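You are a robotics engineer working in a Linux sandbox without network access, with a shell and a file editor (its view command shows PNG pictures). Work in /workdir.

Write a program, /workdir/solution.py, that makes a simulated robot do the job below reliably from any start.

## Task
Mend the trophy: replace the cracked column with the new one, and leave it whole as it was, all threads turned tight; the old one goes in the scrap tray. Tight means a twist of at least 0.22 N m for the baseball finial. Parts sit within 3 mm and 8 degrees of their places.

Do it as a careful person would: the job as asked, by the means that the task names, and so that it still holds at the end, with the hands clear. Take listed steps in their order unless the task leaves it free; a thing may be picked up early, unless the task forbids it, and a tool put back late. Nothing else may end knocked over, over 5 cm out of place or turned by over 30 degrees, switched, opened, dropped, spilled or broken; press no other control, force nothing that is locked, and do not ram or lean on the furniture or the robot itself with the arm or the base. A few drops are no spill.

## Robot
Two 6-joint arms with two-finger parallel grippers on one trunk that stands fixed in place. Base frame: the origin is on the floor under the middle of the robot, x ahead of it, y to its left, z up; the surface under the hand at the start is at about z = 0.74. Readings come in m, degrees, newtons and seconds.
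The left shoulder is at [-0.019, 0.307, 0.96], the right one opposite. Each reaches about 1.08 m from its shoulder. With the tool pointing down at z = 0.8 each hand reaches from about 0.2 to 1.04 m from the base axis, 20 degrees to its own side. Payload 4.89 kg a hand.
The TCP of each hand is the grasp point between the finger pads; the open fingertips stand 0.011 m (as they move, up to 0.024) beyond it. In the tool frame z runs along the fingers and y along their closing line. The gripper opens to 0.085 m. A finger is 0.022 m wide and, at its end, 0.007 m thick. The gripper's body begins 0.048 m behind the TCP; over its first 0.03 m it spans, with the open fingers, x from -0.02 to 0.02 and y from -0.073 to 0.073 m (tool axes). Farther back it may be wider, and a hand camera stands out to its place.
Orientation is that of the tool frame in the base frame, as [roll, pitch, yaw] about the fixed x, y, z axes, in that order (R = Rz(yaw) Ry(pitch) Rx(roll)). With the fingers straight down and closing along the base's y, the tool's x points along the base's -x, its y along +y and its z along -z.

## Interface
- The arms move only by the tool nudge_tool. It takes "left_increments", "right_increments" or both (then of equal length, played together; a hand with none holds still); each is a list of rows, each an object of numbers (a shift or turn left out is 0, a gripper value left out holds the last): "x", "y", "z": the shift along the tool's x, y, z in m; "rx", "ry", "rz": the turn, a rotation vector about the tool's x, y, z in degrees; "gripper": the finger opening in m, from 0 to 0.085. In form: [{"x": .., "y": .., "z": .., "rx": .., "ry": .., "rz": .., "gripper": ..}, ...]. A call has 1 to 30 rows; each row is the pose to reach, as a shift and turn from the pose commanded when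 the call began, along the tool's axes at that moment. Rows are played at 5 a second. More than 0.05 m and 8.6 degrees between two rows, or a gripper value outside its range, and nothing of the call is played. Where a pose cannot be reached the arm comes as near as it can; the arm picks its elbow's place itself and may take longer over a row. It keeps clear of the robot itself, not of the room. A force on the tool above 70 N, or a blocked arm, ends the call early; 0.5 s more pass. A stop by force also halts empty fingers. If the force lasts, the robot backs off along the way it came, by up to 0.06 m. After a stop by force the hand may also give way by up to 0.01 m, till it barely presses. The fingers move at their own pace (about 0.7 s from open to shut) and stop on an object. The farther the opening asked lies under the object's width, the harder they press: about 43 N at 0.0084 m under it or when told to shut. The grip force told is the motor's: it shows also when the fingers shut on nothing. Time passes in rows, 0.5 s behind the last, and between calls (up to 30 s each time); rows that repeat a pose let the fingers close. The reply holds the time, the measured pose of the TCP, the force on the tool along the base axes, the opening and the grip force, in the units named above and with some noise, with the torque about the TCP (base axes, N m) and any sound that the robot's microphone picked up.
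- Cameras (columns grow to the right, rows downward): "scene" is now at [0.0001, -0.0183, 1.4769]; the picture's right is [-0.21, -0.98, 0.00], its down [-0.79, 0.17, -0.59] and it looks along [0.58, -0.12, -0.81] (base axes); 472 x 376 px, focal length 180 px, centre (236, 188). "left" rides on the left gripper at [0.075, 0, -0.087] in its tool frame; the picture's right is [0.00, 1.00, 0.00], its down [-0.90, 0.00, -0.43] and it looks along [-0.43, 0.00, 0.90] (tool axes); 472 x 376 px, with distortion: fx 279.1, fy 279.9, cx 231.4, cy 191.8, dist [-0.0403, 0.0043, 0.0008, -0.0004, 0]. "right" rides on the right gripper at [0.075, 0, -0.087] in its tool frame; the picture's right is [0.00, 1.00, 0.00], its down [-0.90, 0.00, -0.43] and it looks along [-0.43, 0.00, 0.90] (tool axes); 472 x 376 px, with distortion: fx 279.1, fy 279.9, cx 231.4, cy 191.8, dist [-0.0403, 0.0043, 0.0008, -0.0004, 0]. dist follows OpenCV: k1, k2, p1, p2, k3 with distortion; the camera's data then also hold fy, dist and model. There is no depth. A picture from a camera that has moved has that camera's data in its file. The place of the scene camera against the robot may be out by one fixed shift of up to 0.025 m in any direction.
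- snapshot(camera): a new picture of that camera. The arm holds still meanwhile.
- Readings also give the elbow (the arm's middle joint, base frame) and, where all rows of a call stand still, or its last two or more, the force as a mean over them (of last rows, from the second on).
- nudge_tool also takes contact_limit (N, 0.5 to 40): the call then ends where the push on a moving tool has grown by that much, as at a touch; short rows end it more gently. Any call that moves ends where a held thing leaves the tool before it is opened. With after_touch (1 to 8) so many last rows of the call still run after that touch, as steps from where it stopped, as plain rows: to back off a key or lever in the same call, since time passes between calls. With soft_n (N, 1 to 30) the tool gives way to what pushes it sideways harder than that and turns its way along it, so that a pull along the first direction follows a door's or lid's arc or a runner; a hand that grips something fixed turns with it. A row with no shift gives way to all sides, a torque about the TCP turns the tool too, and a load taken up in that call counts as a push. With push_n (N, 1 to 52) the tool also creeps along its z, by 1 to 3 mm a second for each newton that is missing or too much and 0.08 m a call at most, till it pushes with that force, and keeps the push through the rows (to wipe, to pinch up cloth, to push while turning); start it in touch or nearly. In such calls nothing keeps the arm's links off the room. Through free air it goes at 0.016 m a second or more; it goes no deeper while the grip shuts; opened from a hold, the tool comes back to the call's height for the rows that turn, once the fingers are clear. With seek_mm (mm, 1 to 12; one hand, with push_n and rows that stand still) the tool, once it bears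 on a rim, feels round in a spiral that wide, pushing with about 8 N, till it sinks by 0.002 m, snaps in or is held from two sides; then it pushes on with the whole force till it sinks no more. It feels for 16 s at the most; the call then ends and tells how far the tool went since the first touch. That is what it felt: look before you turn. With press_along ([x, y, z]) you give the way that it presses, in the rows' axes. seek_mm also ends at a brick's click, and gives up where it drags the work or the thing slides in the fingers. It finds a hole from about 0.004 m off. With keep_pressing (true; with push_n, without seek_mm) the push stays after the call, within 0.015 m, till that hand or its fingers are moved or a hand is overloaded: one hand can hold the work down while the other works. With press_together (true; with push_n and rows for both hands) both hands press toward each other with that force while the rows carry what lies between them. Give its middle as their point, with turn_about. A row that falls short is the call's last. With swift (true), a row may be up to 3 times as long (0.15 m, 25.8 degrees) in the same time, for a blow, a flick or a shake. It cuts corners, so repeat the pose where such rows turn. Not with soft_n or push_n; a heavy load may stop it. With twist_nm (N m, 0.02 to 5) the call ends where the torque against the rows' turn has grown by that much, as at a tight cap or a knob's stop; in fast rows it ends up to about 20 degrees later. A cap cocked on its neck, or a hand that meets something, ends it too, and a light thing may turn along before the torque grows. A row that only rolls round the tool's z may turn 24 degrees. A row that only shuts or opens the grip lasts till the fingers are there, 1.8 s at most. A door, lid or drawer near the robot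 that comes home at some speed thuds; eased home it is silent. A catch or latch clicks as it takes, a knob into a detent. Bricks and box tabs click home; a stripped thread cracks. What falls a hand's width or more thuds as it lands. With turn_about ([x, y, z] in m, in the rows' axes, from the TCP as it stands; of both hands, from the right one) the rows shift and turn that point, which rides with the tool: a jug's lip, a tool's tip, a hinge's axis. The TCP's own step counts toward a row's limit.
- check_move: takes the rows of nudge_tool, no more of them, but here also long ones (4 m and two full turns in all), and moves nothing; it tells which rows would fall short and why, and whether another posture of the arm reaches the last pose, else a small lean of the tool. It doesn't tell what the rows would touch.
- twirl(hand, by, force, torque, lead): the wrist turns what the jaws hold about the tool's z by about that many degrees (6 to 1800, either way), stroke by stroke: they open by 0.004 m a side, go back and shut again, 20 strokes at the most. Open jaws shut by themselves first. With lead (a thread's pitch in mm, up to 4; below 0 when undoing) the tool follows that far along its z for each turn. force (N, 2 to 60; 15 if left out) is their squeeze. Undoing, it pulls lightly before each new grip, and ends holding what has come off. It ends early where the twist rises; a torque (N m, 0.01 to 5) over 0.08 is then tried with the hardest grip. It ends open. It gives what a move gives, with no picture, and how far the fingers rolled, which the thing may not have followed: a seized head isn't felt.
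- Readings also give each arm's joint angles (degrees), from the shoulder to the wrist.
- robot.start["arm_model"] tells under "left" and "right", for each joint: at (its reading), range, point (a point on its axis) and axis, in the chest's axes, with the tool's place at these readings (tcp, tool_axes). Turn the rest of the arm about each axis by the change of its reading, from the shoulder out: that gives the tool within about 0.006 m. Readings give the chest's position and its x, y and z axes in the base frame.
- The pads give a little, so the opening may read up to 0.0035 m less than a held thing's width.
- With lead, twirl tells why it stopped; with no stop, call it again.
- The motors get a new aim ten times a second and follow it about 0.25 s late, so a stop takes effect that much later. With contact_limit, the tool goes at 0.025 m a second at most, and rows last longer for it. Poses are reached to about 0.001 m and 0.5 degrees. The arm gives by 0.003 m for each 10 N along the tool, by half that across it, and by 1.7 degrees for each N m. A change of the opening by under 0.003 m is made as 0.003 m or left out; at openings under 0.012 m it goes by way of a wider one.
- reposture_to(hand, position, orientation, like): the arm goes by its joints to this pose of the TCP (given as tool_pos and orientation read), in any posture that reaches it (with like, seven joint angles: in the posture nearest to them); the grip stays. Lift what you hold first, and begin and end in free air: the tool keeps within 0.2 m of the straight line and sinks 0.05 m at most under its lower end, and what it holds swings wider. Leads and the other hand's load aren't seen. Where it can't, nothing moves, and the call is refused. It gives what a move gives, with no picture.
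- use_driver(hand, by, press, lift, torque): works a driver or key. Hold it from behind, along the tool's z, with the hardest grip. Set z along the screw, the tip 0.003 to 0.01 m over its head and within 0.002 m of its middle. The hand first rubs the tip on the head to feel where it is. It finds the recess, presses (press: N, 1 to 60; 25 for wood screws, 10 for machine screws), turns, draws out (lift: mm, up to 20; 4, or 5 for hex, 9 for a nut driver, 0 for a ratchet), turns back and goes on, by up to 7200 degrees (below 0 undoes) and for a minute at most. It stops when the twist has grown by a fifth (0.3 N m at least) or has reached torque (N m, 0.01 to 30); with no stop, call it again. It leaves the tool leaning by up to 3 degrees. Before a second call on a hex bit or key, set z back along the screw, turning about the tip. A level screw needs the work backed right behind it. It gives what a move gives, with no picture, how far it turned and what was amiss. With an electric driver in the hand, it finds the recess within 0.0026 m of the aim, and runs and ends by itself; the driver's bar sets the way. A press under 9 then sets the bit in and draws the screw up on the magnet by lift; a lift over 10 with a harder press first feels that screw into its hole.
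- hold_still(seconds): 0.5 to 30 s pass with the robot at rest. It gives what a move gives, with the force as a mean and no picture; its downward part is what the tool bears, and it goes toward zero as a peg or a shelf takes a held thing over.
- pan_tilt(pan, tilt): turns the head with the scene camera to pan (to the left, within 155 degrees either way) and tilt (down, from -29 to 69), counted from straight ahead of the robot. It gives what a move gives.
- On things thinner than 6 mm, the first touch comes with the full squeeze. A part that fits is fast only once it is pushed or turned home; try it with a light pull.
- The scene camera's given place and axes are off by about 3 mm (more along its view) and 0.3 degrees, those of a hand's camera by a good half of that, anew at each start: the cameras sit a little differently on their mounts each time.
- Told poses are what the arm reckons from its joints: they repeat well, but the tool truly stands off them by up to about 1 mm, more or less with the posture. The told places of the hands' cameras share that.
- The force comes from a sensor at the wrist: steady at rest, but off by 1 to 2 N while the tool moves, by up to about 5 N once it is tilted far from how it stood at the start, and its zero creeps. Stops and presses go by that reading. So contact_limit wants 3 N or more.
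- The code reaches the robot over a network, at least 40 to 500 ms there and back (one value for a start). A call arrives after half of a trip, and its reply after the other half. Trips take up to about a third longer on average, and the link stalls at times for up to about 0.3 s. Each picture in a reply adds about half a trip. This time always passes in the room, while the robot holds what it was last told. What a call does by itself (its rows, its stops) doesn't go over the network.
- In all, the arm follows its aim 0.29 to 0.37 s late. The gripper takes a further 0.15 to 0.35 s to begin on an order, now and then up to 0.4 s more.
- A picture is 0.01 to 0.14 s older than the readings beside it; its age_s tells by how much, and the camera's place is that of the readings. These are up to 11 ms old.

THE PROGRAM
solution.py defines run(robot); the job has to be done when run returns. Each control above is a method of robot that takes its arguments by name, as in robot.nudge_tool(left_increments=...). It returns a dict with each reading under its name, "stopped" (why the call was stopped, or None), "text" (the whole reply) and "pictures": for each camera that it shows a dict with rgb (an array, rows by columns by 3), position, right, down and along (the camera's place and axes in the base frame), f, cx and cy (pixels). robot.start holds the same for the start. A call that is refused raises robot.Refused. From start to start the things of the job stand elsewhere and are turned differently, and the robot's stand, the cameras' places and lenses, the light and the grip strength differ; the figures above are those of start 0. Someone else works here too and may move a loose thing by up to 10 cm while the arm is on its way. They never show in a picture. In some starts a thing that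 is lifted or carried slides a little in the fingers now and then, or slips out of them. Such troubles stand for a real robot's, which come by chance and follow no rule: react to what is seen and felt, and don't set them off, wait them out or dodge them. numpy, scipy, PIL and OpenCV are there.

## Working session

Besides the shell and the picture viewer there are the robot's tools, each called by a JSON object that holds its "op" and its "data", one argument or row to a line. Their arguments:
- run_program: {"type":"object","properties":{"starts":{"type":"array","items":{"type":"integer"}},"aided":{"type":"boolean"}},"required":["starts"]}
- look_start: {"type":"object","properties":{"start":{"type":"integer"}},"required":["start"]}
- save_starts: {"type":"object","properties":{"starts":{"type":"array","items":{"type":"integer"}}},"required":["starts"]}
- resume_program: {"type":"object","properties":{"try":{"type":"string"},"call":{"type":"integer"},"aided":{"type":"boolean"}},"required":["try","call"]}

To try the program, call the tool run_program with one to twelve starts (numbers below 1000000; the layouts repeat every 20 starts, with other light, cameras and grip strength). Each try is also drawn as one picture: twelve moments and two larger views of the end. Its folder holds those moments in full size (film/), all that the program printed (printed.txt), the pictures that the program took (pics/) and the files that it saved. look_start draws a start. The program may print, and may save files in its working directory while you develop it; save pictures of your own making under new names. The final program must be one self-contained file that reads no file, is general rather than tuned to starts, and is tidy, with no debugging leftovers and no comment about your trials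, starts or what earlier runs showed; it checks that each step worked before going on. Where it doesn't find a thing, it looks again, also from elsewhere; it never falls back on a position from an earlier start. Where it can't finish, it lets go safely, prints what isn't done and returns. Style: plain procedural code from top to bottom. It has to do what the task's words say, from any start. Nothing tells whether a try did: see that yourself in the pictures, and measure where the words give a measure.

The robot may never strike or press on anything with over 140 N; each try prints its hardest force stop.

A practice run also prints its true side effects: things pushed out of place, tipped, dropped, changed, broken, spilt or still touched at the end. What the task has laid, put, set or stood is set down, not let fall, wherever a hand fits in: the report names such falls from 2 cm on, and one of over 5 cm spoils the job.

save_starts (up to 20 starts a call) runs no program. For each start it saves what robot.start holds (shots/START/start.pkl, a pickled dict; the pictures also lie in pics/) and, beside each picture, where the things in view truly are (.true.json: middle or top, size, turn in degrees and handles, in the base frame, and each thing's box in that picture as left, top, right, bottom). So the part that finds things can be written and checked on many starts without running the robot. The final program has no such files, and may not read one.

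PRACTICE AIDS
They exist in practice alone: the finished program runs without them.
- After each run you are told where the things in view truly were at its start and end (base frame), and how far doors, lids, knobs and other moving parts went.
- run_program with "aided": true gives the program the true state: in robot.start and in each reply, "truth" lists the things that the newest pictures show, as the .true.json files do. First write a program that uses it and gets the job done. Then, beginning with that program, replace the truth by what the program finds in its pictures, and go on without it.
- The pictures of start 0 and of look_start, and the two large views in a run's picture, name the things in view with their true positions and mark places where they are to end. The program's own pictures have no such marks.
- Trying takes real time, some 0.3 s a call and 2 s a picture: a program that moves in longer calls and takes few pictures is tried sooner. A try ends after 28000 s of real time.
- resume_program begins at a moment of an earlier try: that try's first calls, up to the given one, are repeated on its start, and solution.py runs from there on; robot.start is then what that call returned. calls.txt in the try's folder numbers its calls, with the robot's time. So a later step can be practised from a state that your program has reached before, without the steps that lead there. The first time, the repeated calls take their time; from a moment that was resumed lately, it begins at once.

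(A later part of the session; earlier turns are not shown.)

```bash
cd /workdir; cat src/45_fit.py src/50_aided.py
```

```text
# ---------------------------------------------------------------- fitting the parts' shapes to pictures

def lathe(colour, outline):
    """A round solid, from its outline (radius, height in mm) going from the foot up.
    Sharp corners show as lines, and so do points on a straight stretch (bands, rims of holes)."""
    outline = np.array(outline, float) / 1000
    outline = np.vstack([[0, outline[0, 1]], outline, [0, outline[-1, 1]]])
    step = np.diff(outline, axis=0)
    normal = unit(step[:, ::-1] * [1, -1])
    bend = np.degrees(np.arccos(np.clip((normal[1:] * normal[:-1]).sum(1), -1, 1)))
    rings, walls = [], []
    for i, (radius, height) in enumerate(outline[1:-1]):
        count = max(int(radius / 0.0004), 16)
        rings += [(radius, height, *normal[i], *normal[i + 1], not 0.5 < bend[i] < 28, 360.0 * k / count)
                  for k in range(count)]
    for start, along, out in zip(outline, step, normal):
        count = int(np.linalg.norm(along) / 0.0025 + 0.7) if abs(out[0]) > 0.05 else 0
        walls += [(*(start + along * (k + 0.5) / count), *out, side) for k in range(count) for side in (-1, 1)]
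    heights = np.linspace(outline[0, 1], outline[-1, 1], 100)
    radii = np.interp(np.clip(heights, heights[0] + 1e-6, heights[-1] - 1e-6), outline[:, 1], outline[:, 0])
    return SimpleNamespace(colour=colour, outline=outline, rings=np.array(rings).T, walls=np.array(walls).T,
                           heights=heights, radii=radii)


def lathe_lines(shape, eye):
    """Points on the outline and creases of a round solid seen from a point of its own frame:
    places, tangents, outward directions and whether they are on the outline."""
    far, bearing = np.hypot(eye[0], eye[1]), np.degrees(np.arctan2(eye[1], eye[0]))
    r, z, nr1, nz1, nr2, nz2, crease, angle = shape.rings
    toward = far * np.cos(np.radians(angle - bearing)) - r
    faces1, faces2 = nr1 * toward + nz1 * (eye[2] - z) > 0, nr2 * toward + nz2 * (eye[2] - z) > 0
    keep = (faces1 != faces2) | (faces1 & (crease > 0))
    out = flat(angle)
    rings = [r[:, None] * out + z[:, None] * UP, flat(angle + 90),
             (nr1 + nr2)[:, None] * out + (nz1 + nz2)[:, None] * UP, faces1 != faces2]
    r, z, nr, nz, side = shape.walls
    cosine = (r - nz * (eye[2] - z) / nr) / max(far, 1e-6)
    out = flat(bearing + side * np.degrees(np.arccos(np.clip(cosine, -1, 1))))
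    walls = [r[:, None] * out + z[:, None] * UP, nr[:, None] * UP - nz[:, None] * out,
             nr[:, None] * out + nz[:, None] * UP, r > 0]
    return [np.concatenate([a[keep], b[np.abs(cosine) < 1]]) for a, b in zip(rings, walls)]


def slab_lines(eye):
    """The same for the marble base: the edges of its top."""
    points = rectangle(*BASE[:2], BASE[2], 22)
    out = np.repeat([[0, -1, 0], [0, 1, 0], [-1, 0, 0], [1, 0, 0]], 22, axis=0).astype(float)
    return points, np.cross(UP, out), out + UP, ((eye - points) * out).sum(1) < 0


def body(name, foot, axes=np.eye(3)):
    return SimpleNamespace(name=name, shape=SHAPES.get(name), foot=np.array(foot, float), axes=axes)


def covered(points, eye, bodies):
    """Which points lie behind one of the round bodies."""
    ray = unit(eye - points)
    hidden = np.zeros(len(points), bool)
    for thing in bodies:
        if thing.shape is not None:
            shape = thing.shape
            start, way = (points - thing.foot) @ thing.axes, ray @ thing.axes
            nearest = ((shape.heights.mean() * UP - start) * way).sum(1)
            size = np.hypot(shape.radii.max(), np.ptp(shape.heights) / 2)
            along = nearest[:, None] + np.linspace(-size, size, 36)
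            inner = start[:, None] + along[..., None] * way[:, None]
            limit = np.interp(inner[..., 2], shape.heights, shape.radii, 0, 0) - 0.0005
            hidden |= ((np.hypot(inner[..., 0], inner[..., 1]) < limit) & (along > 0.001)).any(1)
    return hidden


def shown(view, points, bodies=(), margin=0.0):
    """Which points are in the picture and hidden neither by bodies nor by the fingers."""
    pixels = project(view, points)
    seen = (np.abs(pixels / view.rgb.shape[1::-1] - 0.5) < 0.49).all(-1) & ((points - view.position) @ view.axes[:, 2] > 0.03)
    if view.tool is not None:
        eye, local = [(p - view.tool[0]) @ view.tool[1] for p in (view.position, points)]
        tip = finger_reach(view.opening)
        for x in (0.011, 0.0, -0.011):
            share = (x - eye[0]) / np.minimum(local[:, 0] - eye[0], -1e-6)
            cross = eye + share[:, None] * (local - eye)
            inward = np.abs(cross[:, 1]) - view.opening / 2
            seen &= ~((share < 1) & (cross[:, 2] < tip + margin + 0.001) & (inward > 0.0005 - margin)
                      & (inward < 0.009 + margin + 0.6 * (tip - cross[:, 2])))
    seen[seen] = ~covered(points[seen], view.position, bodies)
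    return seen


def lines(view, bodies, others=()):
    """The bodies' lines that a picture should show: places, directions across them, metres per pixel,
    and for each the body's number (-1 for creases)."""
    found = []
    for number, thing in enumerate(bodies):
        eye = (view.position - thing.foot) @ thing.axes
        points, tangents, outward, outline = slab_lines(eye) if thing.shape is None else lathe_lines(thing.shape, eye)
        across = unit(np.cross(tangents, points - eye))
        across *= np.sign((across * outward).sum(1, keepdims=True) + 1e-12)
        found.append(np.column_stack([thing.foot + points @ thing.axes.T, across @ thing.axes.T,
                                      np.where(outline, number, -1)]))
    found = np.vstack(found)
    found = found[shown(view, found[:, :3], [*bodies, *others])]
    scale = (found[:, :3] - view.position) @ view.axes[:, 2] / view.focal[0]
    return found[:, :3], found[:, 3:6], scale, found[:, 6].astype(int)


def edges(view, points, across, scale, reach):
    """For each point: how far (px) across its line the strongest edge lies, and its strength (0 to 1)."""
    steps = np.arange(-reach - 0.75, reach + 0.76, 0.25)
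    colours = sample(view.smooth, project(view, points[:, None] + (scale[:, None] * steps)[..., None] * across[:, None]))
    slope = np.linalg.norm(colours[:, 4:] - colours[:, :-4], axis=-1)
    peaks = np.where((slope[:, 1:-1] >= slope[:, 2:]) & (slope[:, 1:-1] > slope[:, :-2]), slope[:, 1:-1], 0)
    steps = steps[3:-3]
    best = (peaks * (1 - 0.6 * (steps / reach) ** 2)).argmax(1)
    rows = np.arange(len(points))
    before, peak, after = slope[rows, best], peaks[rows, best], slope[rows, best + 2]
    fine = np.clip(0.125 * (after - before) / np.maximum(2 * peak - before - after, 1e-6), -0.15, 0.15)
    return steps[best] + fine, ramp(peak / (colours[rows, best + 3, 0] + 30), 0.012, 0.05)


def move_bodies(bodies, shift, turn=(0, 0, 0), pivot=0.0):
    matrix = Rotation.from_rotvec(turn).as_matrix()
    return [body(thing.name, pivot + matrix @ (thing.foot - pivot) + shift, matrix @ thing.axes) for thing in bodies]


def slide(view, bodies, others, radius, plane):
    """The bodies, shifted within a plane to where their lines and colours fit the picture best."""
    points, across, scale, owner = lines(view, bodies, others)
    if len(points) < 10:
        return bodies
    pick = np.linspace(0, len(points) - 1, min(len(points), 240)).astype(int)
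    points, across, scale, owner = points[pick], across[pick], scale[pick], owner[pick]
    steps = np.linspace(-radius, radius, 2 * int(min(radius / np.median(scale) / 2, 14)) + 3)
    shifts = np.stack(np.meshgrid(steps, steps), -1).reshape(-1, 2) @ plane
    gap = max(1.5, 0.6 * (steps[1] - steps[0]) / np.median(scale))
    inner, outer = [project(view, shifts[:, None] + points + side * gap * scale[:, None] * across) for side in (-1, 1)]
    first, second = sample(view.smooth, inner), sample(view.smooth, outer)
    score = ramp(np.linalg.norm(first - second, axis=-1) / (first[..., 0] + 30), 0.02, 0.2)
    for number, thing in enumerate(bodies):
        colour = view.maps.get("white" if thing.shape is None else thing.shape.colour)
        if colour is not None and (owner == number).any():
            score[:, owner == number] += sample(colour, inner[:, owner == number]) - sample(colour, outer[:, owner == number])
    return move_bodies(bodies, shifts[(score.mean(1) - 0.05 * (shifts ** 2).sum(1) / radius ** 2).argmax()])


def fit(views, bodies, play, others=(), camera_play=None):
    """Moves bodies as one until their lines lie on the edges in the pictures. play tells how freely they may
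    shift along and turn about the base's axes. With camera_play the hand camera's mounting is corrected too.
    Gives the bodies and the share of their lines that was found."""
    free = np.r_[play, np.zeros(6) if camera_play is None else camera_play] + 1e-7
    pivot = np.mean([thing.foot for thing in bodies], axis=0)
    total, share = np.zeros(12), 0.0
    for reach in (4, 3, 2.5, 2, 1.5, 1.5):
        normal, pull, hits = np.diag(free ** -2), -total * free ** -2, []
        for view in views:
            points, across, scale, _ = lines(view, bodies, others)
            if len(points) < 10:
                continue
            miss, strength = edges(view, points, across, scale, reach)
            jacobian = np.column_stack([across, np.cross(points - pivot, across), -across @ view.axes,
                                        -np.cross(points - view.position, across) @ view.axes]) / scale[:, None]
            weight = strength * np.maximum(1 - (miss / (reach + 0.2)) ** 2, 0) ** 2
            normal += jacobian.T @ (jacobian * weight[:, None])
            pull += jacobian.T @ (miss * weight)
            hits.append(strength * (np.abs(miss) < 1.0))
        if not hits:
            return bodies, 0.0
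        step = np.linalg.solve(normal, pull)
        total, share = total + step, np.concatenate(hits).mean()
        bodies, pivot = move_bodies(bodies, step[:3], step[3:6], pivot), pivot + step[:3]
        if camera_play is not None:
            for view in views:
                remount(view, step[6:])
            S.mounting = S.mounting + step[6:]
    return bodies, share


def remount(view, change):
    view.position = view.position + view.axes @ change[:3]
    view.axes = view.axes @ Rotation.from_rotvec(change[3:]).as_matrix()


# ---------------------------------------------------------------- truth-based finders (practice only)

def look(label, camera="right"):
    reply = S.robot.snapshot(camera=camera)
    LOG_LOOK(label, camera, reply)
    return reply


def true_thing(view, name):
    for t in view.get("truth", []):
        if t["name"] == name:
            return t


def locate_trophy(view):
    t = true_thing(view, "trophy base")
    if t is not None:
        S.trophy = np.array([*t["centre"][:2], t["yaw"]])
    return t is not None


def locate_part(view, name):
    t = true_thing(view, name)
    if t is None or t["tilt"] > 10:
        return None
    return np.array([*t["centre"][:2], t["yaw"]])


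def locate_held(view):
    t = true_thing(view, S.held)
    position, axes = told_pose()
    if t is None or np.linalg.norm(t["centre"] - position) > 0.06:
        return False
    S.grip = axes.T @ (np.array(t["centre"]) - PARTS[S.held].height / 2 * UP - position), axes.T @ UP
    LOG("grip", S.held, (S.grip[0] * 1000).round(1), "tilt", t["tilt"])
    return True


def survey():
    view = make_view(S.robot.start["pictures"]["scene"])
    S.leaflet, S.tray, S.trophy = find_leaflet(view), find_tray(view), find_trophy(view)
    S.loose["new column"] = locate_part(S.robot.start, "new column")
    S.free = find_free_table(view)
    LOG("survey", S.leaflet, S.tray, S.trophy, S.loose, len(S.free))
```

```bash
cd /workdir; cat src/60_job.py src/70_exp.py src/90_dev.py; cat vlib.py; cat mock.py
```

```text
# ---------------------------------------------------------------- the job

def park_left():
    position, axes = told_pose("left")
    shift = axes.T @ (np.array([0.40, 0.50, 1.20]) - position)
    count = int(np.ceil(np.linalg.norm(shift) / 0.045))
    S.reply = S.robot.nudge_tool(left_increments=[row(shift * (i + 1) / count) for i in range(count)])


def seat(name):
    return np.array([*S.trophy[:2], TABLE + PARTS[name].seat])


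def over_rod():
    return np.array([*S.trophy[:2], TABLE + ROD_TOP + 0.016])


def heading_for(position, roll):
    """The heading at which the upright hand has a given roll of the wrist."""
    return arm_at(np.r_[position, 0.0, 0.0])[1] - roll


def roll_by(angle, sink=0.0, step=23.5, **options):
    count = int(np.ceil(abs(angle) / step))
    return play([row((0, 0, sink * (i + 1) / count), (0, 0, angle * (i + 1) / count)) for i in range(count)], **options)


def rest_force():
    play([row()] * 3)
    return np.array(S.reply["right_mean force"])


def close_on(name):
    play([row(opening=PARTS[name].width - 0.012)] * 2)
    LOG("width", name, S.reply["right_gripper_width"])
    if abs(S.reply["right_gripper_width"] - PARTS[name].width + 0.002) > 0.005:
        raise Trouble("missed the " + name)
    S.held = name


def carry_pose(foot, heading):
    """The pose that has the held part upright with its foot at a point."""
    offset, axis = S.grip
    lean = np.degrees(np.arctan2(-axis[0], -axis[2]))
    return np.r_[foot - tool_axes(np.float64(heading), lean) @ offset, heading, lean]


def note_grip(foot):
    position, axes = S.aim
    S.grip = axes.T @ (foot - position), axes.T @ UP


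def check_held(label):
    if not locate_held(look(label)):
        for camera in ("scene", "left"):
            look("lost", camera)
        raise Trouble("lost the " + S.held)


def centre_on_trophy():
    for height, roll in ((0.33, 0), (0.285, -120), (0.285, 0), (0.285, 120), (0.27, 165)):
        position = np.array([*S.trophy[:2], TABLE + height])
        travel(np.r_[position, heading_for(position, roll), 0.0], 0.085)
        locate_trophy(look("ball"))


def unscrew():
    name = "baseball finial"
    pose = grip_pose(name, seat(name), S.aim and pose_of(*S.aim)[3])
    trim(np.r_[pose[:2], told_pose()[0][2]])
    zero = rest_force()
    shift_by((pose[2] - told_pose()[0][2]) * UP, 0.005, contact_limit=5)
    look("ball_in")
    trim(pose[:3])
    for stroke in range(14):
        close_on(name)
        if stroke == 0:
            for i in range(5):
                roll_by(-6)
                play([row()] * 2)
            roll_by(-300, -PITCH * 330 / 360)
        else:
            roll_by(-330, -PITCH * 330 / 360)
        pulls = 0
        while pulls < 2:
            play([row((0, 0, -0.0015))] * 3)
            pulls += 1
            if S.reply["right_mean force"][2] - zero[2] < -2.0:
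                break
        else:
            break
        play([row((0, 0, 0.0015 * pulls)), row((0, 0, 0.0015 * pulls), opening=0.046)])
        roll_by(330)
    else:
        raise Trouble("the finial does not come off")
    S.stack.pop()
    shift_by(0.025 * UP, 0.005, contact_limit=6)
    S.grip = np.array([0, 0, 0.035]), np.array([0, 0, -1.0])
    view = look("off")
    locate_trophy(view)
    locate_held(view)


def headings_for(name, yaw):
    return [yaw, yaw + 180] if name == "trophy urn" else None


def take_off(name):
    rise = over_rod()[2] - seat(name)[2]
    heading, gap = best_heading(name, seat(name), rise, ("trophy",), headings_for(name, S.trophy[2]))
    LOG("take_off", name, heading, gap)
    travel(grip_pose(name, over_rod(), heading), wide(name))
    locate_trophy(look("before_off"))
    trim(grip_pose(name, over_rod(), heading)[:3])
    shift_by(-(rise - 0.03) * UP, 0.02)
    look("near_off")
    shift_by(-0.03 * UP, 0.005, contact_limit=5)
    trim(grip_pose(name, seat(name), heading)[:3])
    close_on(name)
    note_grip(seat(name))
    S.stack.pop()
    shift_by(rise * UP, 0.005, contact_limit=8)
    check_held("off")


def set_down(spot, heading):
    name = S.held
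    travel(carry_pose(spot + 0.035 * UP, heading))
    check_held("before_down")
    follow([carry_pose(spot + 0.02 * UP, heading)])
    shift_by(-0.025 * UP, 0.004, contact_limit=4)
    set_opening(wide(name))
    S.held = None
    shift_by(0.08 * UP, 0.02)
    place = locate_part(look("down"), name)
    if place is None:
        raise Trouble("the " + name + " does not stand")
    S.loose[name] = place


def pick_up(name):
    for attempt in range(4):
        foot = np.r_[S.loose[name][:2], TABLE]
        heading, gap = best_heading(name, foot, 0.08, (name,), headings_for(name, S.loose[name][2]))
        LOG("pick_up", name, heading, gap)
        travel(grip_pose(name, foot + 0.08 * UP, heading), wide(name))
        place = locate_part(look("before_up"), name)
        if place is None:
            place = locate_part(look("search", "scene"), name)
            if place is None:
                raise Trouble("cannot find the " + name)
        S.loose[name] = place
        if np.linalg.norm(place[:2] - foot[:2]) > 0.01:
            LOG("MOVED", name)
            continue
        foot = np.r_[place[:2], TABLE]
        trim(grip_pose(name, foot + 0.08 * UP, heading)[:3])
        shift_by(-0.08 * UP, 0.005, contact_limit=5)
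        place = locate_part(look("at_up"), name)
        if place is None or np.linalg.norm(place[:2] - foot[:2]) > 0.004:
            LOG("MOVED LATE", name)
            shift_by(0.08 * UP, 0.02)
            continue
        close_on(name)
        note_grip(foot)
        del S.loose[name]
        shift_by(0.05 * UP, 0.015)
        check_held("up")
        return
    raise Trouble("cannot get hold of the " + name)


def bring_over_rod(heading):
    travel(carry_pose(over_rod() + 0.01 * UP, heading))
    view = look("over_high")
    locate_trophy(view)
    locate_held(view)
    follow([carry_pose(over_rod(), heading)])
    trim(carry_pose(over_rod(), heading)[:3])
    check_held("over")


def put_on(name):
    rise = over_rod()[2] - seat(name)[2]
    heading, gap = best_heading(name, seat(name), rise, ("trophy",), headings_for(name, S.trophy[2]))
    LOG("put_on", name, heading, gap)
    bring_over_rod(heading)
    shift_by(-0.03 * UP, 0.004, contact_limit=5)
    look("entered")
    left = told_pose()[0][2] - carry_pose(seat(name), heading)[2]
    shift_by(-(left + 0.004) * UP, 0.005, contact_limit=5)
    left = told_pose()[0][2] - carry_pose(seat(name), heading)[2]
    LOG("left", name, left)
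    look("seated")
    if left > 0.005:
        raise Trouble("the " + name + " does not go down the rod")
    set_opening(wide(name))
    S.held = None
    S.stack.append(name)
    shift_by(0.03 * UP, 0.01)
    look("near_on")
    shift_by((rise - 0.03) * UP, 0.02)
    locate_trophy(look("on"))


def screw_on():
    name = "baseball finial"
    bring_over_rod(heading_for(over_rod(), -165))
    zero = rest_force()
    shift_by(-0.03 * UP, 0.002, contact_limit=3)
    rest_force()
    look("finial_set")
    tight = False
    for stroke in range(12):
        foot = told_pose()[0] + told_pose()[1] @ S.grip[0]
        LOG("stroke", stroke, "above seat", foot[2] - seat(name)[2])
        if stroke:
            close_on(name)
        if stroke < 4:
            stop = roll_by(330, PITCH * 330 / 360, twist_nm=0.15)
        else:
            for i in range(11):
                stop = roll_by(30, PITCH * 30 / 360, 10, twist_nm=0.1)
                if stop or abs(S.reply["right_wrist_torque"][2]) > 0.12:
                    stop = True
                    break
        if stop:
            for i in range(25):
                play([row(turn=(0, 0, 3))] * 4)
                if abs(S.reply["right_wrist_torque"][2]) > 0.4:
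                    tight = True
                    break
                if S.reply["right_joint angles"][6] > 170:
                    break
        rest_force()
        set_opening(0.046)
        if tight:
            break
        roll_by(-165 - S.reply["right_joint angles"][6])
    S.held = None
    S.stack.append(name)
    set_opening(0.085)
    shift_by(0.06 * UP, 0.02)
    look("end")


def run(robot):
    S.robot, S.reply = robot, robot.start
    S.arm, S.aim = measure_arm(robot.start), told_pose()
    S.leaflet = S.tray = S.trophy = S.free = S.held = None
    S.loose, S.stack = {}, ["cracked column"] + ORDER[1:]
    try:
        survey()
        park_left()
        look("survey", "scene")
        look("survey")
        centre_on_trophy()
        unscrew()
        set_down(*parking_place("baseball finial"))
        while len(S.stack) > 1:
            take_off(S.stack[-1])
            set_down(*parking_place(S.held))
        take_off("cracked column")
        t = true_thing(look("tray", "scene"), "scrap")
        S.tray = np.array([*t["top"][:2], S.tray[2]])
        spot = np.r_[S.tray[:2], TABLE + 0.004]
        set_down(spot, best_heading(S.held, spot, 0.08, ("tray",))[0])
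        for name in ORDER[:-1]:
            pick_up(name)
            put_on(name)
        pick_up(ORDER[-1])
        screw_on()
        shift_by(0.08 * UP)
        look("end", "scene")
    except Trouble as trouble:
        print("Not done:", trouble)
        LOG("TROUBLE", trouble)
        for camera in ("scene", "right"):
            look("trouble", camera)

def rel(other="trophy base"):
    a, b = true_thing(S.reply, "baseball finial"), true_thing(S.reply, other)
    return wrap(a["yaw"] - b["yaw"])

def regrip(z, roll=140, opening=0.05):
    play([row((0, 0, -0.0003 * S.reply["right_force"][2]))] * 1)
    set_opening(opening)
    S.aim = told_pose()
    shift_by(max(0.001, 0.982 - S.aim[0][2]) * UP)
    if abs(roll - S.reply["right_joint angles"][6]) > 3: roll_by(roll - S.reply["right_joint angles"][6])
    locate_trophy(S.reply)
    trim(np.r_[S.trophy[:2], z])

name = "baseball finial"
def plain():
    regrip(0.982); close_on(name); play([row((0, 0, 0.004))] * 2)
    for i in range(2): play([row(turn=(0, 0, -8))])

def t_touch():
    regrip(0.972, opening=0.042)
    shift_by(-0.012 * UP, 0.002, contact_limit=8)
    close_on(name); play([row((0, 0, 0.003))] * 2)
    for i in range(3): play([row(turn=(0, 0, -8))])

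def t_press():
    regrip(0.972, opening=0.042)
    shift_by(-0.012 * UP, 0.002, contact_limit=8)
    play([row((0, 0, 0.004)), row((0, 0, 0.008)), row((0, 0, 0.011)), row((0, 0, 0.011))])
    close_on(name)
    for i in range(3): play([row(turn=(0, 0, -8))])

def t_urn():
    regrip(0.982, 0, 0.085)
    locate_trophy(S.reply)
    turn = wrap(pose_of(*S.aim)[3] - true_thing(S.reply, "trophy urn")["yaw"], 180)
    roll_by(turn)
    shift_by((0.953 - told_pose()[0][2]) * UP, 0.005, contact_limit=10)
    play([row(opening=0.045)] * 2)
    play([row((0, 0, 0.005))] * 2)
    for i in range(2): play([row(turn=(0, 0, -8))])
    LOG("REL urn", rel(), rel("trophy urn"))
    for i in range(2): play([row(turn=(0, 0, 8))])
    set_opening(0.085)
    shift_by(0.03 * UP)
    plain()

def t_wiggle():
    regrip(0.982); close_on(name); play([row((0, 0, 0.005))] * 2)
    rows = [row((0.002 * np.cos(i * 2.1), 0.002 * np.sin(i * 2.1), 0), (0, 0, -2.0 * i)) for i in range(1, 13)]
    play(rows + [row(turn=(0, 0, -24))])

def run(robot):
    S.robot, S.reply = robot, robot.start
    S.arm, S.aim = measure_arm(robot.start), told_pose()
    S.leaflet = S.tray = S.trophy = S.free = S.held = None
    S.loose, S.stack = {}, ["cracked column"] + ORDER[1:]
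    view = make_view(S.robot.start["pictures"]["scene"])
    S.leaflet, S.tray, S.trophy = find_leaflet(view), find_tray(view), find_trophy(view)
    k = int(robot.start["pictures"]["scene"]["rgb"].sum()) % 4
    park_left()
    locate_trophy(robot.start)
    position = np.array([*S.trophy[:2], TABLE + 0.285])
    travel(np.r_[position, heading_for(position, 140), 0.0], 0.06)
    look("ball")
    shift_by((0.982 - told_pose()[0][2]) * UP, 0.02)
    tactics = [t_touch, t_press, t_urn, t_wiggle]
    for t in tactics[k:] + tactics[:k]:
        LOG("TRY", t.__name__)
        t()
        LOG("REL", t.__name__, rel(), rel("trophy urn"))
        if rel() > 10: break
    set_opening(0.06)
    shift_by(0.06 * UP); look("C")


import pickle as _pickle, time as _time
_D = SimpleNamespace(n=0, seen={}, t0=_time.time(), calls=0)
def LOG(*a):
    with open("log.txt", "a") as f:
        print(*[np.round(x, 4).tolist() if isinstance(x, (np.ndarray, float, np.floating)) else x for x in a], file=f)
def _truth(reply):
    out = []
    for t in reply.get("truth", []):
        if "centre" not in t: continue
        now = (*t["centre"], t["yaw"], t["tilt"])
        if _D.seen.get(t["name"]) != now:
            out.append("%s %s y%s t%s" % (t["name"].split()[-1] if "column" not in t["name"] else t["name"], t["centre"], t["yaw"], t["tilt"]))
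        _D.seen[t["name"]] = now
    if out: LOG("      =", "; ".join(out))
def LOG_PLAY(rows, options):
    r = S.reply
    last = {k: round(v, 4) for k, v in rows[-1].items() if abs(v) > 1e-5}
    LOG("  play", r["clock"], "real", round(_time.time() - _D.t0), len(rows), last, options or "", "|", pose_of(*told_pose()), "F", r.get("right_mean force") or r["right_force"],
        "T", r["right_wrist_torque"], "w", r["right_gripper_width"], r["right_grip_force"], "j7", r["right_joint angles"][6], "err", (1000 * (told_pose()[0] - S.aim[0])).round(1), "STOP " + r["stopped"] if r["stopped"] else "")
    for l in r["text"].split("\n"):
        if l.strip() and not l.startswith(("chest", "head", "left_", "right_", "clock", "right joints allow", "left joints allow")): LOG("      |", l[:300])
    _truth(r)
def LOG_LOOK(label, camera, reply):
    _D.n += 1
    name = "%03d_%s_%s_%s" % (_D.n, label, camera, (S.held or "none").replace(" ", "-"))
    state = dict(trophy=S.trophy, tray=S.tray, leaflet=S.leaflet, loose=dict(S.loose), stack=list(S.stack), held=S.held, grip=getattr(S, "grip", None), free=S.free,
                 reply={k: v for k, v in S.reply.items() if k not in ("pictures", "arm_model", "truth")}, cal=getattr(S, "calibration", None))
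    if "pictures" in reply:
        _pickle.dump((reply["pictures"][camera], reply.get("truth"), state), open(name + ".pkl", "wb"))
    LOG("LOOK", name)
    _truth(reply)
import numpy as np,cv2,data,mont,pickle,glob,sys
exec(''.join(open(f'src/{n}.py').read() for n in ('10_head','20_kin','30_move','40_see','45_fit')))
S.free=None; S.mounting=np.zeros(6)
def set_shapes(OUT):
    global SHAPES
    SHAPES={k:lathe(*v) for k,v in OUT.items()}
    SHAPES['new column']=SHAPES['cracked column']=SHAPES['column']
def getview(f):
    pic,T,st=data.load(f)
    S.free=st['free']
    v=make_view(pic); v.T=T; v.st=st; v.f=f
    b=cv2.GaussianBlur(v.rgb,(0,0),0.8)
    v.smooth=np.dstack([b.mean(-1),0.8*(b[...,0]-b[...,2]),b[...,0]-b[...,1]])
    v.tool=None
    if '_right_' in f:
        S.reply=st['reply']; v.tool=told_pose(); v.opening=st['reply']['right_gripper_width']
        remount(v,S.mounting)
    return v
def yawm(y): return np.array([flat(y),flat(y+90),UP]).T
def true_body(v,name):
    t=v.T[name]; return body(name,np.array(t['centre'])-PARTS[name].height/2*UP,yawm(t['yaw']))
def true_trophy(v,stack=None):
    t=v.T['trophy base']; o=np.r_[t['centre'][:2],TABLE]; A=yawm(t['yaw'])
    return [body(n,o,A) for n in ('slab','cup','rod')]+[body(n,o+PARTS[n].seat*UP,A) for n in (v.st['stack'] if stack is None else stack)]
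def draw(v,bodies,others=(),scale=4,size=None,col=(0,255,0)):
    p,a,s,o=lines(v,bodies,others)
    if len(p)==0: return np.zeros((460,460,3),np.uint8)
    px=project(v,p); lo,hi=px.min(0),px.max(0); c=(lo+hi)/2; h=(hi-lo).max()/2+8
    k=460/(2*h); M=np.array([[-k,0,230+k*c[0]],[0,-k,230+k*c[1]]])
    im=cv2.warpAffine(np.ascontiguousarray(v.rgb[...,::-1]).astype(np.uint8),M,(460,460),flags=cv2.INTER_CUBIC)
    for q,oo in zip(px@M[:,:2].T+M[:,2],o): cv2.circle(im,(int(round(q[0])),int(round(q[1]))),1,col if oo>=0 else (255,255,0),-1)
    cv2.putText(im,v.f.split('/')[1][4:]+'/'+v.f.split('/')[2][:14],(3,12),0,0.45,(255,255,255),1)
    return im
import sys,os,copy,numpy as np,pickle,importlib.util,time
from scipy.spatial.transform import Rotation as Rot
import vis0,kin0
class Mock:
    class Refused(Exception): pass
    def __init__(s,i,M):
        s.M=M; s.start=dict(vis0.start(i)); th=vis0.things(i); s.start['truth']=list(th.values())
        s.th=copy.deepcopy(th); s.r={k:v for k,v in s.start.items() if k not in('pictures','truth')}
        s.p=np.array(s.r['right_tool_pos']); s.R=Rot.from_euler('xyz',s.r['right_orientation'],degrees=True).as_matrix()
        s.w=0.085; s.held=None; s.t=0; s.turns=0; s.minroom=1; s.mingap=1; s.rows=0; s.where=None
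        b=th['trophy base']
        for n,P in M.PARTS.items():
            if n!='new column': s.th[n]=dict(name=n,centre=[*b['centre'][:2],0.74+P.seat+P.height/2],yaw=b['yaw'],tilt=0)
    def snapshot(s,camera): return dict(truth=copy.deepcopy(list(s.th.values())))
    def nudge_tool(s,right_increments=None,left_increments=None,**kw):
        M=s.M; stop=None
        rows=right_increments or []
        assert len(rows)<=30
        p0,R0=s.p,s.R
        for r in rows:
            p=p0+R0@[r['x'],r['y'],r['z']]; R=R0@Rot.from_rotvec([r['rx'],r['ry'],r['rz']],degrees=True).as_matrix()
            rv=Rot.from_matrix(s.R.T@R).as_rotvec(degrees=True); d=np.linalg.norm(p-s.p)
            assert d<=0.05,d
            assert np.linalg.norm(rv)<=8.6 or (abs(rv[2])<=24 and np.hypot(*rv[:2])<0.1 and d<0.001),rv
            s.t+=max(0.2,d/0.025 if 'contact_limit' in kw else 0)
            s.p,s.R=p,R
            pose=M.pose_of(p,R); room,roll,_=M.arm_at(pose); s.minroom=min(s.minroom,room)
            assert abs(roll)<175 and (abs(roll-s.r['right_joint angles'][6])<60),(roll,s.r['right_joint angles'][6])
            s.r['right_joint angles']=[0]*6+[float(roll)]
            if not kw and len(rows)>4 and abs(rv[2])<10:
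                g=M.clearance(pose[None],s.w,load=M.load_spheres(M.S.held) if M.S.held else None,ignore=('trophy',) if np.linalg.norm(p[:2]-M.S.trophy[:2])<0.02 else ())[0]
                if g<s.mingap: s.mingap=g; s.where=pose.round(3)
            if s.held:
                s.th[s.held]['centre']=(p+R@s.rel).tolist(); s.th[s.held]['yaw']=pose[3]+s.relyaw
            if 'gripper' in r:
                s.w=r['gripper']
                if s.held and s.w>M.PARTS[s.held].width:
                    c=s.th[s.held]['centre']; s.held=None
                for n,P in M.PARTS.items():
                    foot=np.array(s.th[n]['centre'])-[0,0,P.height/2]
                    if not s.held and abs(s.w-P.width+0.012)<1e-6 and np.linalg.norm(M.grip_pose(n,foot,pose[3])[:3]-p)<0.012:
                        s.held=n; s.rel=R.T@(s.th[n]['centre']-p); s.relyaw=s.th[n]['yaw']-pose[3]
            if s.held: s.w=M.PARTS[s.held].width-0.002
        s.t+=0.5
        f=[0,0,0]; T=[0,0,0]
        if s.held=='baseball finial' and 'new column' in M.S.loose and s.th[s.held]['centre'][2]<0.979 and s.th[s.held]['centre'][2]>0.96: f=[0,0,-4]
        if s.held=='baseball finial' and 'new column' in M.S.stack and kw.get('twist_nm')==0.1: stop='twist'
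        if rows and rows[-1]['rz']==3: T=[0,0,0.5]
        s.r.update({'right_tool_pos':s.p.tolist(),'right_orientation':Rot.from_matrix(s.R).as_euler('xyz',degrees=True).tolist(),'right_gripper_width':s.w,'stopped':stop,'clock':round(s.t,1),'right_mean force':f,'right_wrist_torque':T,'text':''})
        return dict(s.r)
if __name__=='__main__':
    for i in map(int,sys.argv[1:]):
        os.chdir('/workdir')
        spec=importlib.util.spec_from_file_location('sol','/workdir/solution.py'); M=importlib.util.module_from_spec(spec); spec.loader.exec_module(M)
        m=Mock(i,M); os.makedirs(f'/tmp/mock/{i}',exist_ok=True); os.chdir(f'/tmp/mock/{i}'); open('log.txt','w').close()
        t=time.time(); M.run(m)
        L=open('log.txt').read().split('\n')
        print(i,'sim',round(m.t),'cpu',round(time.time()-t,1),'room',round(m.minroom,3),'gap',round(m.mingap,3),m.where,'mingrasp gap',min(float(l.split()[-1]) for l in L if l.startswith(('take_off','put_on','pick_up'))),'bad routes',[l for l in L if l.startswith('route') and float(l.split()[2])<-int(l.split()[1])-1])
```

```bash
cd /workdir; cat data.py; echo ------; cat ba.py | head -80; echo ------; cat t1.py; echo -----; cat vis0.py mont.py lg.sh; echo ----; cat t_scene.py; ls runs/; ls runs/007_start0 | head -100; df -h /workdir /tmp
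```

```text
import pickle,glob,numpy as np,os,re
def load(f):
    pic,truth,st=pickle.load(open(f,'rb'))
    return pic,{t['name']:t for t in truth or []},st
def files(pat): 
    return sorted(glob.glob(pat),key=lambda f:(int(re.search(r'runs/(\d+)',f).group(1)),int(re.search(r'start(\d+)',f).group(1)),f))
------
exec(open('vlib.py').read()); exec(open('shapes0.py').read())
import re
def ballpts(r,c,a0=25): return [(r*np.sin(a),c-r*np.cos(a)) for a in np.radians(np.linspace(a0,172,12))]
# parametrised outlines
PAR={
 "column":(dict(h=6.5,r=21,rc=20,c=1.5,b0=3.5,b1=7.5,b2=62.5,b3=66.5,H=70),lambda h,r,rc,c,b0,b1,b2,b3,H:[(h,70-H),(rc,70-H),(r,c),(r,b0),(r,b1),(r,b2),(r,b3),(r,70-c),(rc,H),(h,H)]),
 "column ring":(dict(h=6.5,r=25,r0=23,z0=1.5,z1=7.5,r2=22,z2=10.3,r3=17,H=12),lambda h,r,r0,z0,z1,r2,z2,r3,H:[(h,0),(r0,0),(r,z0),(r,z1),(r2,z2),(r3,H),(h,H)]),
 "marble disc":(dict(h=6.5,r=29,r0=27,z0=2,z1=12,r2=27,H=14),lambda h,r,r0,z0,z1,r2,H:[(h,0),(r0,0),(r,z0),(r,z1),(r2,H),(h,H)]),
 "cup riser":(dict(h=6.5,r=20,zb=0,z1=8,rn=11,z2=14,z3=21,rf=15,z4=24,H=26),lambda h,r,zb,z1,rn,z2,z3,rf,z4,H:[(h,zb),(r,zb),(r,z1),(rn,z2),(rn,z3),(rf,z4),(rf,H),(h,H)]),
 "trophy urn":(dict(h=6.5,rf=14,zf=3,rn=11.5,r1=18,r2=24.5,r3=27.8,r=28.5,z=38,z5=44.5,z6=47.3,H=48),lambda h,rf,zf,rn,r1,r2,r3,r,z,z5,z6,H:[(h,0),(rf,0),(rf,zf),(rn,5.5),(r1,11),(r2,21),(r3,31),(r,z),(20,z5),(12,z6),(9,H),(h,H)]),
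 "baseball finial":(dict(rf=12,zb=0,zf=5,rn=6.5,zn=10,r=17.2,c=31),lambda rf,zb,zf,rn,zn,r,c:[(3,zb),(rf,zb),(rf,zf),(rn,zn)]+ballpts(r,c)),
 "cup":(dict(r=26,z=34,r1=22),lambda r,z,r1:[(r,32),(r,z),(r1,37)]),
 "rod":(dict(r=3,t=195,H=219),lambda r,t,H:[(r,37),(r,t),(r,H-1),(r-1,H)]),
}
def build(): set_shapes({k:(OUT[k][0],f(**p)) for k,(p,f) in PAR.items()})
build()
keys=[(k,n) for k,(p,f) in PAR.items() for n in p]; x0=np.array([PAR[k][0][n] for k,n in keys],float)
def dverts(k):
    p,f=PAR[k]; a=np.array(f(**p),float); out=np.zeros(a.shape+(len(keys),))
    for n in p:
        q=dict(p); q[n]+=0.01; out[...,keys.index((k,n))]=(np.array(f(**q),float)-a)/0.01
    return a,out
items=[]
for f in data.files('runs/007_start*/*_right_*.pkl'):
    lab=re.search(r'\d+_([a-z_]+?)_right',f.split('/')[-1]).group(1)
    if lab in('trouble','survey','entered','seated','lost'): continue
    pic,T,st=data.load(f); s=f.split('/')[1]
    groups=[]
    if 'trophy base' in T and lab in('ball','before_off','near_off','on','near_on','ball_in'): groups.append('T')
    for n in PARTS:
        if n in T and T[n]['tilt']<1 and n not in st['stack'] and np.linalg.norm(np.array(T[n]['centre'])-pic['position'])<0.3 and n!='cracked column': groups.append(n)
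    if groups: items.append((f,s,groups))
print(len(items))
views=[]
for f,s,g in items[:]:
    S.mounting=np.zeros(6); v=getview(f); v.maps=None; v.warm=None; v.rgb=v.rgb.astype(np.uint8); v.smooth=v.smooth.astype(np.float32); v.st['free']=None
    views.append((v,s,g,{})) 
starts=sorted({s for _,s,_ in items}); M={s:np.zeros(6) for s in starts}
nk=len(keys); N=nk+6*len(starts)
for it,reach in enumerate((5,4,4,3,3,2.5,2,2,1.5,1.5,1.5,1.5)):
    build(); DV={k:dverts(k) for k in PAR}
    H=np.zeros((N,N)); g=np.zeros(N); back=[]
    x=np.array([PAR[k][0][n] for k,n in keys]); H[:nk,:nk]+=np.eye(nk)*4; g[:nk]-=4*(x-x0)
    cs=np.array([.0017]*3+[.003]*3)
    for i,s in enumerate(starts):
        j=nk+6*i; H[j:j+6,j:j+6]+=np.diag(cs**-2.)*30; g[j:j+6]-=M[s]*cs**-2.*30
    sh={}
    for v,s,groups,pose in views:
        for n in groups:
            b0=true_trophy(v) if n=='T' else [true_body(v,n)]
            tot=pose.setdefault(n,np.zeros(6)); piv=b0[0].foot+(0.18*UP if n=='T' else 0)
            bs=move_bodies(b0,tot[:3],tot[3:],piv)
            sig=np.array([.0006]*3+([.008,.008] if v.st['held']==n else [.002,.002])+[.01])/5
            A=np.diag(sig**-2.); a=-tot*sig**-2.; Js=[]; ws=[]; ms=[]
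            others=[true_body(v,v.st['held'])] if v.st['held'] and v.st['held']!=n and v.st['held'] in v.T else []
            for b in bs:
                p,ac,sc,o=lines(v,[b],[c for c in bs if c is not b]+others)
                if len(p)<3: continue
                m,st=edges(v,p,ac,sc,reach); w=st*np.maximum(1-(m/(reach+.2))**2,0)**2
                J=np.zeros((len(p),6+N)); J[:,:3]=ac; J[:,3:6]=np.cross(p-piv,ac)
                j=6+nk+6*starts.index(s); J[:,j:j+3]=-ac@v.axes; J[:,j+3:j+6]=-np.cross(p-v.position,ac)@v.axes
                k='column' if b.name.endswith('column') else b.name
                if k in PAR:
                    V,D=DV[k]; l=(p-b.foot)@b.axes*1000; al=ac@b.axes; rz=np.c_[np.hypot(l[:,0],l[:,1]),l[:,2]]
                    e=np.diff(V,axis=0); t=np.clip(((rz[:,None]-V[:-1])*e).sum(-1)/(e*e).sum(1),0,1); d=np.linalg.norm(V[:-1]+t[...,None]*e-rz[:,None],axis=-1)
                    i=d.argmin(1); t=t[np.arange(len(p)),i]; dd=D[i]*(1-t)[:,None,None]+D[i+1]*t[:,None,None]
                    J[:,6:6+nk]=(dd[:,0]*((al[:,0]*l[:,0]+al[:,1]*l[:,1])/rz[:,0])[:,None]+dd[:,1]*al[:,2:3])/1000
                    sh.setdefault(k,[]).append(np.mean(st*(abs(m)<1)))
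                Js.append(J/sc[:,None]); ws.append(w); ms.append(m)
            if not Js: continue
            J=np.vstack(Js); w=np.concatenate(ws); m=np.concatenate(ms)
            F=J.T@(J*w[:,None]); f=J.T@(m*w); Ai=np.linalg.inv(F[:6,:6]+A); B=F[:6,6:]
            H+=F[6:,6:]-B.T@Ai@B; g+=f[6:]-B.T@Ai@(f[:6]+a); back.append((tot,Ai,B,f[:6]+a))
    dx=np.linalg.solve(H,g)
    for (k,n),d in zip(keys,dx): PAR[k][0][n]+=float(np.clip(d,-.7,.7))
    for i,s in enumerate(starts): M[s]+=dx[nk+6*i:nk+6*i+6]
    for v,s,_,_ in views: i=starts.index(s); remount(v,dx[nk+6*i:nk+6*i+6])
    for tot,Ai,B,f in back: tot+=Ai@(f-B@dx)
    print(it,{k:round(float(np.mean(x)),2) for k,x in sh.items()},flush=True)
for k,(p,f) in PAR.items(): print(k,{n:round(x,2) for n,x in p.items()})
------
exec(open('vlib.py').read()); OUT,M=pickle.load(open('ba.pkl','rb')); set_shapes(OUT)
ims=[]
for f,n in (('007_start0/009',0),('007_start0/014',0),('007_start0/029',0),('007_start8/066','cup riser'),('007_start0/021','baseball finial'),('007_start4/021','trophy urn'),('007_start0/030','trophy urn'),('007_start11/044','trophy urn'),('007_start0/011','baseball finial'),('007_start0/020','baseball finial'),('007_start0/048','column ring'),('007_start0/057','marble disc')):
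    S.mounting=M[f.split('/')[0]]
    v=getview(glob.glob('runs/'+f+'*')[0]); n=n or v.st['held']
    b,q=fit([v],[true_body(v,n)],[.003]*3+[.02,.02,0]); print(n,q,((b[0].foot-true_body(v,n).foot)*1000).round(1),np.degrees(b[0].axes[:2,2]).round(1))
    ims.append(draw(v,b))
mont.mont(ims,'my/a.png',4,1,False)
-----
import numpy as np, cv2, pickle, json
def project(pic,P):
    d=np.asarray(P,float)-pic['position']
    z=d@pic['along']; z=np.maximum(z,1e-3)
    x=d@pic['right']/z; y=d@pic['down']/z
    if 'dist' in pic:
        k1,k2,p1,p2,k3=pic['dist']; r2=np.minimum(x*x+y*y,3)
        g=1+r2*(k1+r2*(k2+r2*k3))
        x,y=x*g+2*p1*x*y+p2*(r2+2*x*x),y*g+p1*(r2+2*y*y)+2*p2*x*y
    return np.stack([pic['cx']+pic['f']*x,pic['cy']+pic.get('fy',pic['f'])*y],-1)
def plan_view(pic,z=0.74,res=0.004,xr=(0.1,1.1),yr=(-0.9,0.7)):
    X,Y=np.meshgrid(np.arange(xr[1],xr[0],-res),np.arange(yr[1],yr[0],-res),indexing='ij')
    uv=project(pic,np.stack([X,Y,X*0+z],-1)).astype(np.float32)
    return cv2.remap(pic['rgb'],uv[...,0],uv[...,1],cv2.INTER_LINEAR)
def start(i): return pickle.load(open(f'shots/{i}/start.pkl','rb'))
def things(i):
    th={}
    for c in ['scene','left','right']:
        for t in json.load(open(f'shots/{i}/pics/000_{c}.true.json'))['things']: th[t['name']]=t
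    return th
import sys,pickle,cv2,numpy as np
def load(f):
    if f.endswith('.pkl'):
        o=pickle.load(open(f,'rb'))
        if isinstance(o,tuple): o=o[0]
        return np.ascontiguousarray(o['rgb'][...,::-1])
    return cv2.imread(f)
def mont(files,out,cols=2,scale=2,rot=True,crop=None):
    ims=[]
    for f in files:
        im=load(f) if isinstance(f,str) else f
        if crop: im=im[crop[1]:crop[3],crop[0]:crop[2]]
        if rot: im=im[::-1,::-1]
        im=cv2.resize(im,None,fx=scale,fy=scale,interpolation=cv2.INTER_CUBIC)
        if isinstance(f,str): cv2.putText(im,f.split('/')[-1],(4,14),0,0.5,(0,255,255),1)
        ims.append(im)
    while len(ims)%cols: ims.append(ims[0]*0)
    cv2.imwrite(out,np.vstack([np.hstack(ims[i:i+cols]) for i in range(0,len(ims),cols)]))
if __name__=='__main__':
    mont(sys.argv[5:],sys.argv[1],int(sys.argv[2]),float(sys.argv[3]),int(sys.argv[4]))
#!/bin/bash
sed -e 's/real [0-9]* //' -e 's/the force on the tool changed by as much as was asked.*/FORCE/' -e 's/stopped in//' -e 's/(right hand)//' -e "s/{'contact_limit': \([0-9.]*\)}/CL\1/" -e "s/'//g" -e 's/; the commanded pose.*//' | grep -v "^      |  row" | cut -c1-${1:-240}
----
import pickle,time
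exec(''.join(open(f'src/{n}.py').read() for n in ('10_head','20_kin','30_move','40_see')))
import vis0
ims=[]
for i in range(20):
    st=vis0.start(i); th=vis0.things(i); S.free=None
    t0=time.time()
    v=make_view(st['pictures']['scene'])
    L=find_leaflet(v); Y=find_tray(v); T=find_trophy(v); S.leaflet,S.tray,S.trophy=L,Y,T; S.loose={'new column':np.array([*th['new column']['centre'][:2],0])}; F=find_free_table(v)
    def err(p,t,per):
        if p is None: return None
        if t is None: return '?'
        c=t.get('centre',t.get('top'))
        return [round((p[0]-c[0])*1000),round((p[1]-c[1])*1000),round(wrap(p[2]-t['yaw'],per))]
    print(i,'leaf',err(L,th.get('trophy leaflet'),360),'tray',err(Y,th['scrap'],180),'trophy',err(T,th['trophy base'],180),len(F),round(time.time()-t0,2))
    im=st['pictures']['scene']['rgb'][...,::-1].copy()
    for p in project(v,F): cv2.circle(im,tuple(p.round().astype(int)),0,(0,255,0),-1)
    if L is not None:
        P=np.array([[-.21,-.0965,0],[.21,-.0965,0],[.21,.0965,.265],[-.21,.0965,.265]])@np.array([flat(L[2]),flat(L[2]+90),UP])+[L[0],L[1],TABLE]
        cv2.polylines(im,[project(v,P).round().astype(np.int32)],True,(255,0,0),1)
    ims.append(im[30:290,40:440])
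cv2.imwrite('my/a.png',np.vstack([np.hstack(ims[r*4:r*4+4]) for r in range(5)]))
002_start0
003_start0
004_start1
004_start2
004_start3
004_start4
005_start3
006_start3
007_start0
007_start1
007_start10
007_start11
007_start2
007_start3
007_start4
007_start5
007_start6
007_start7
007_start8
007_start9
008_start0
008_start10
008_start3
008_start4
008_start6
008_start7
009_start12
009_start13
009_start14
009_start15
009_start16
009_start17
009_start18
009_start19
009_start27
009_start47
009_start67
009_start7
010_start107
010_start27
010_start47
010_start67
010_start7
010_start87
001_survey_scene_none.pkl
002_survey_right_none.pkl
003_ball_right_none.pkl
004_ball_right_none.pkl
005_ball_right_none.pkl
006_ball_right_none.pkl
007_ball_right_none.pkl
008_ball_in_right_none.pkl
009_off_right_baseball-finial.pkl
010_before_down_right_baseball-finial.pkl
011_down_right_none.pkl
012_before_off_right_none.pkl
013_near_off_right_none.pkl
014_off_right_trophy-urn.pkl
015_before_down_right_trophy-urn.pkl
016_down_right_none.pkl
017_before_off_right_none.pkl
018_near_off_right_none.pkl
019_off_right_cup-riser.pkl
020_before_down_right_cup-riser.pkl
021_down_right_none.pkl
022_before_off_right_none.pkl
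023_near_off_right_none.pkl
024_off_right_marble-disc.pkl
025_before_down_right_marble-disc.pkl
026_down_right_none.pkl
027_before_off_right_none.pkl
028_near_off_right_none.pkl
029_off_right_column-ring.pkl
030_before_down_right_column-ring.pkl
031_down_right_none.pkl
032_before_off_right_none.pkl
033_near_off_right_none.pkl
034_off_right_cracked-column.pkl
035_tray_scene_cracked-column.pkl
036_before_down_right_cracked-column.pkl
037_down_right_none.pkl
038_before_up_right_none.pkl
039_at_up_right_none.pkl
040_up_right_new-column.pkl
041_over_high_right_new-column.pkl
042_over_right_new-column.pkl
043_entered_right_new-column.pkl
044_seated_right_new-column.pkl
045_near_on_right_none.pkl
046_on_right_none.pkl
047_before_up_right_none.pkl
048_at_up_right_none.pkl
049_up_right_column-ring.pkl
050_over_high_right_column-ring.pkl
051_over_right_column-ring.pkl
052_entered_right_column-ring.pkl
053_seated_right_column-ring.pkl
054_near_on_right_none.pkl
055_on_right_none.pkl
056_before_up_right_none.pkl
057_at_up_right_none.pkl
058_up_right_marble-disc.pkl
059_over_high_right_marble-disc.pkl
060_over_right_marble-disc.pkl
061_entered_right_marble-disc.pkl
062_seated_right_marble-disc.pkl
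063_trouble_scene_marble-disc.pkl
064_trouble_right_marble-disc.pkl
calls.txt
film
film.png
log.txt
pics
printed.txt
solution.py
Filesystem      Size  Used Avail Use% Mounted on
/dev/vda        252G  2.2G   80G   3% /
/dev/vda        252G  2.2G   80G   3% /
```

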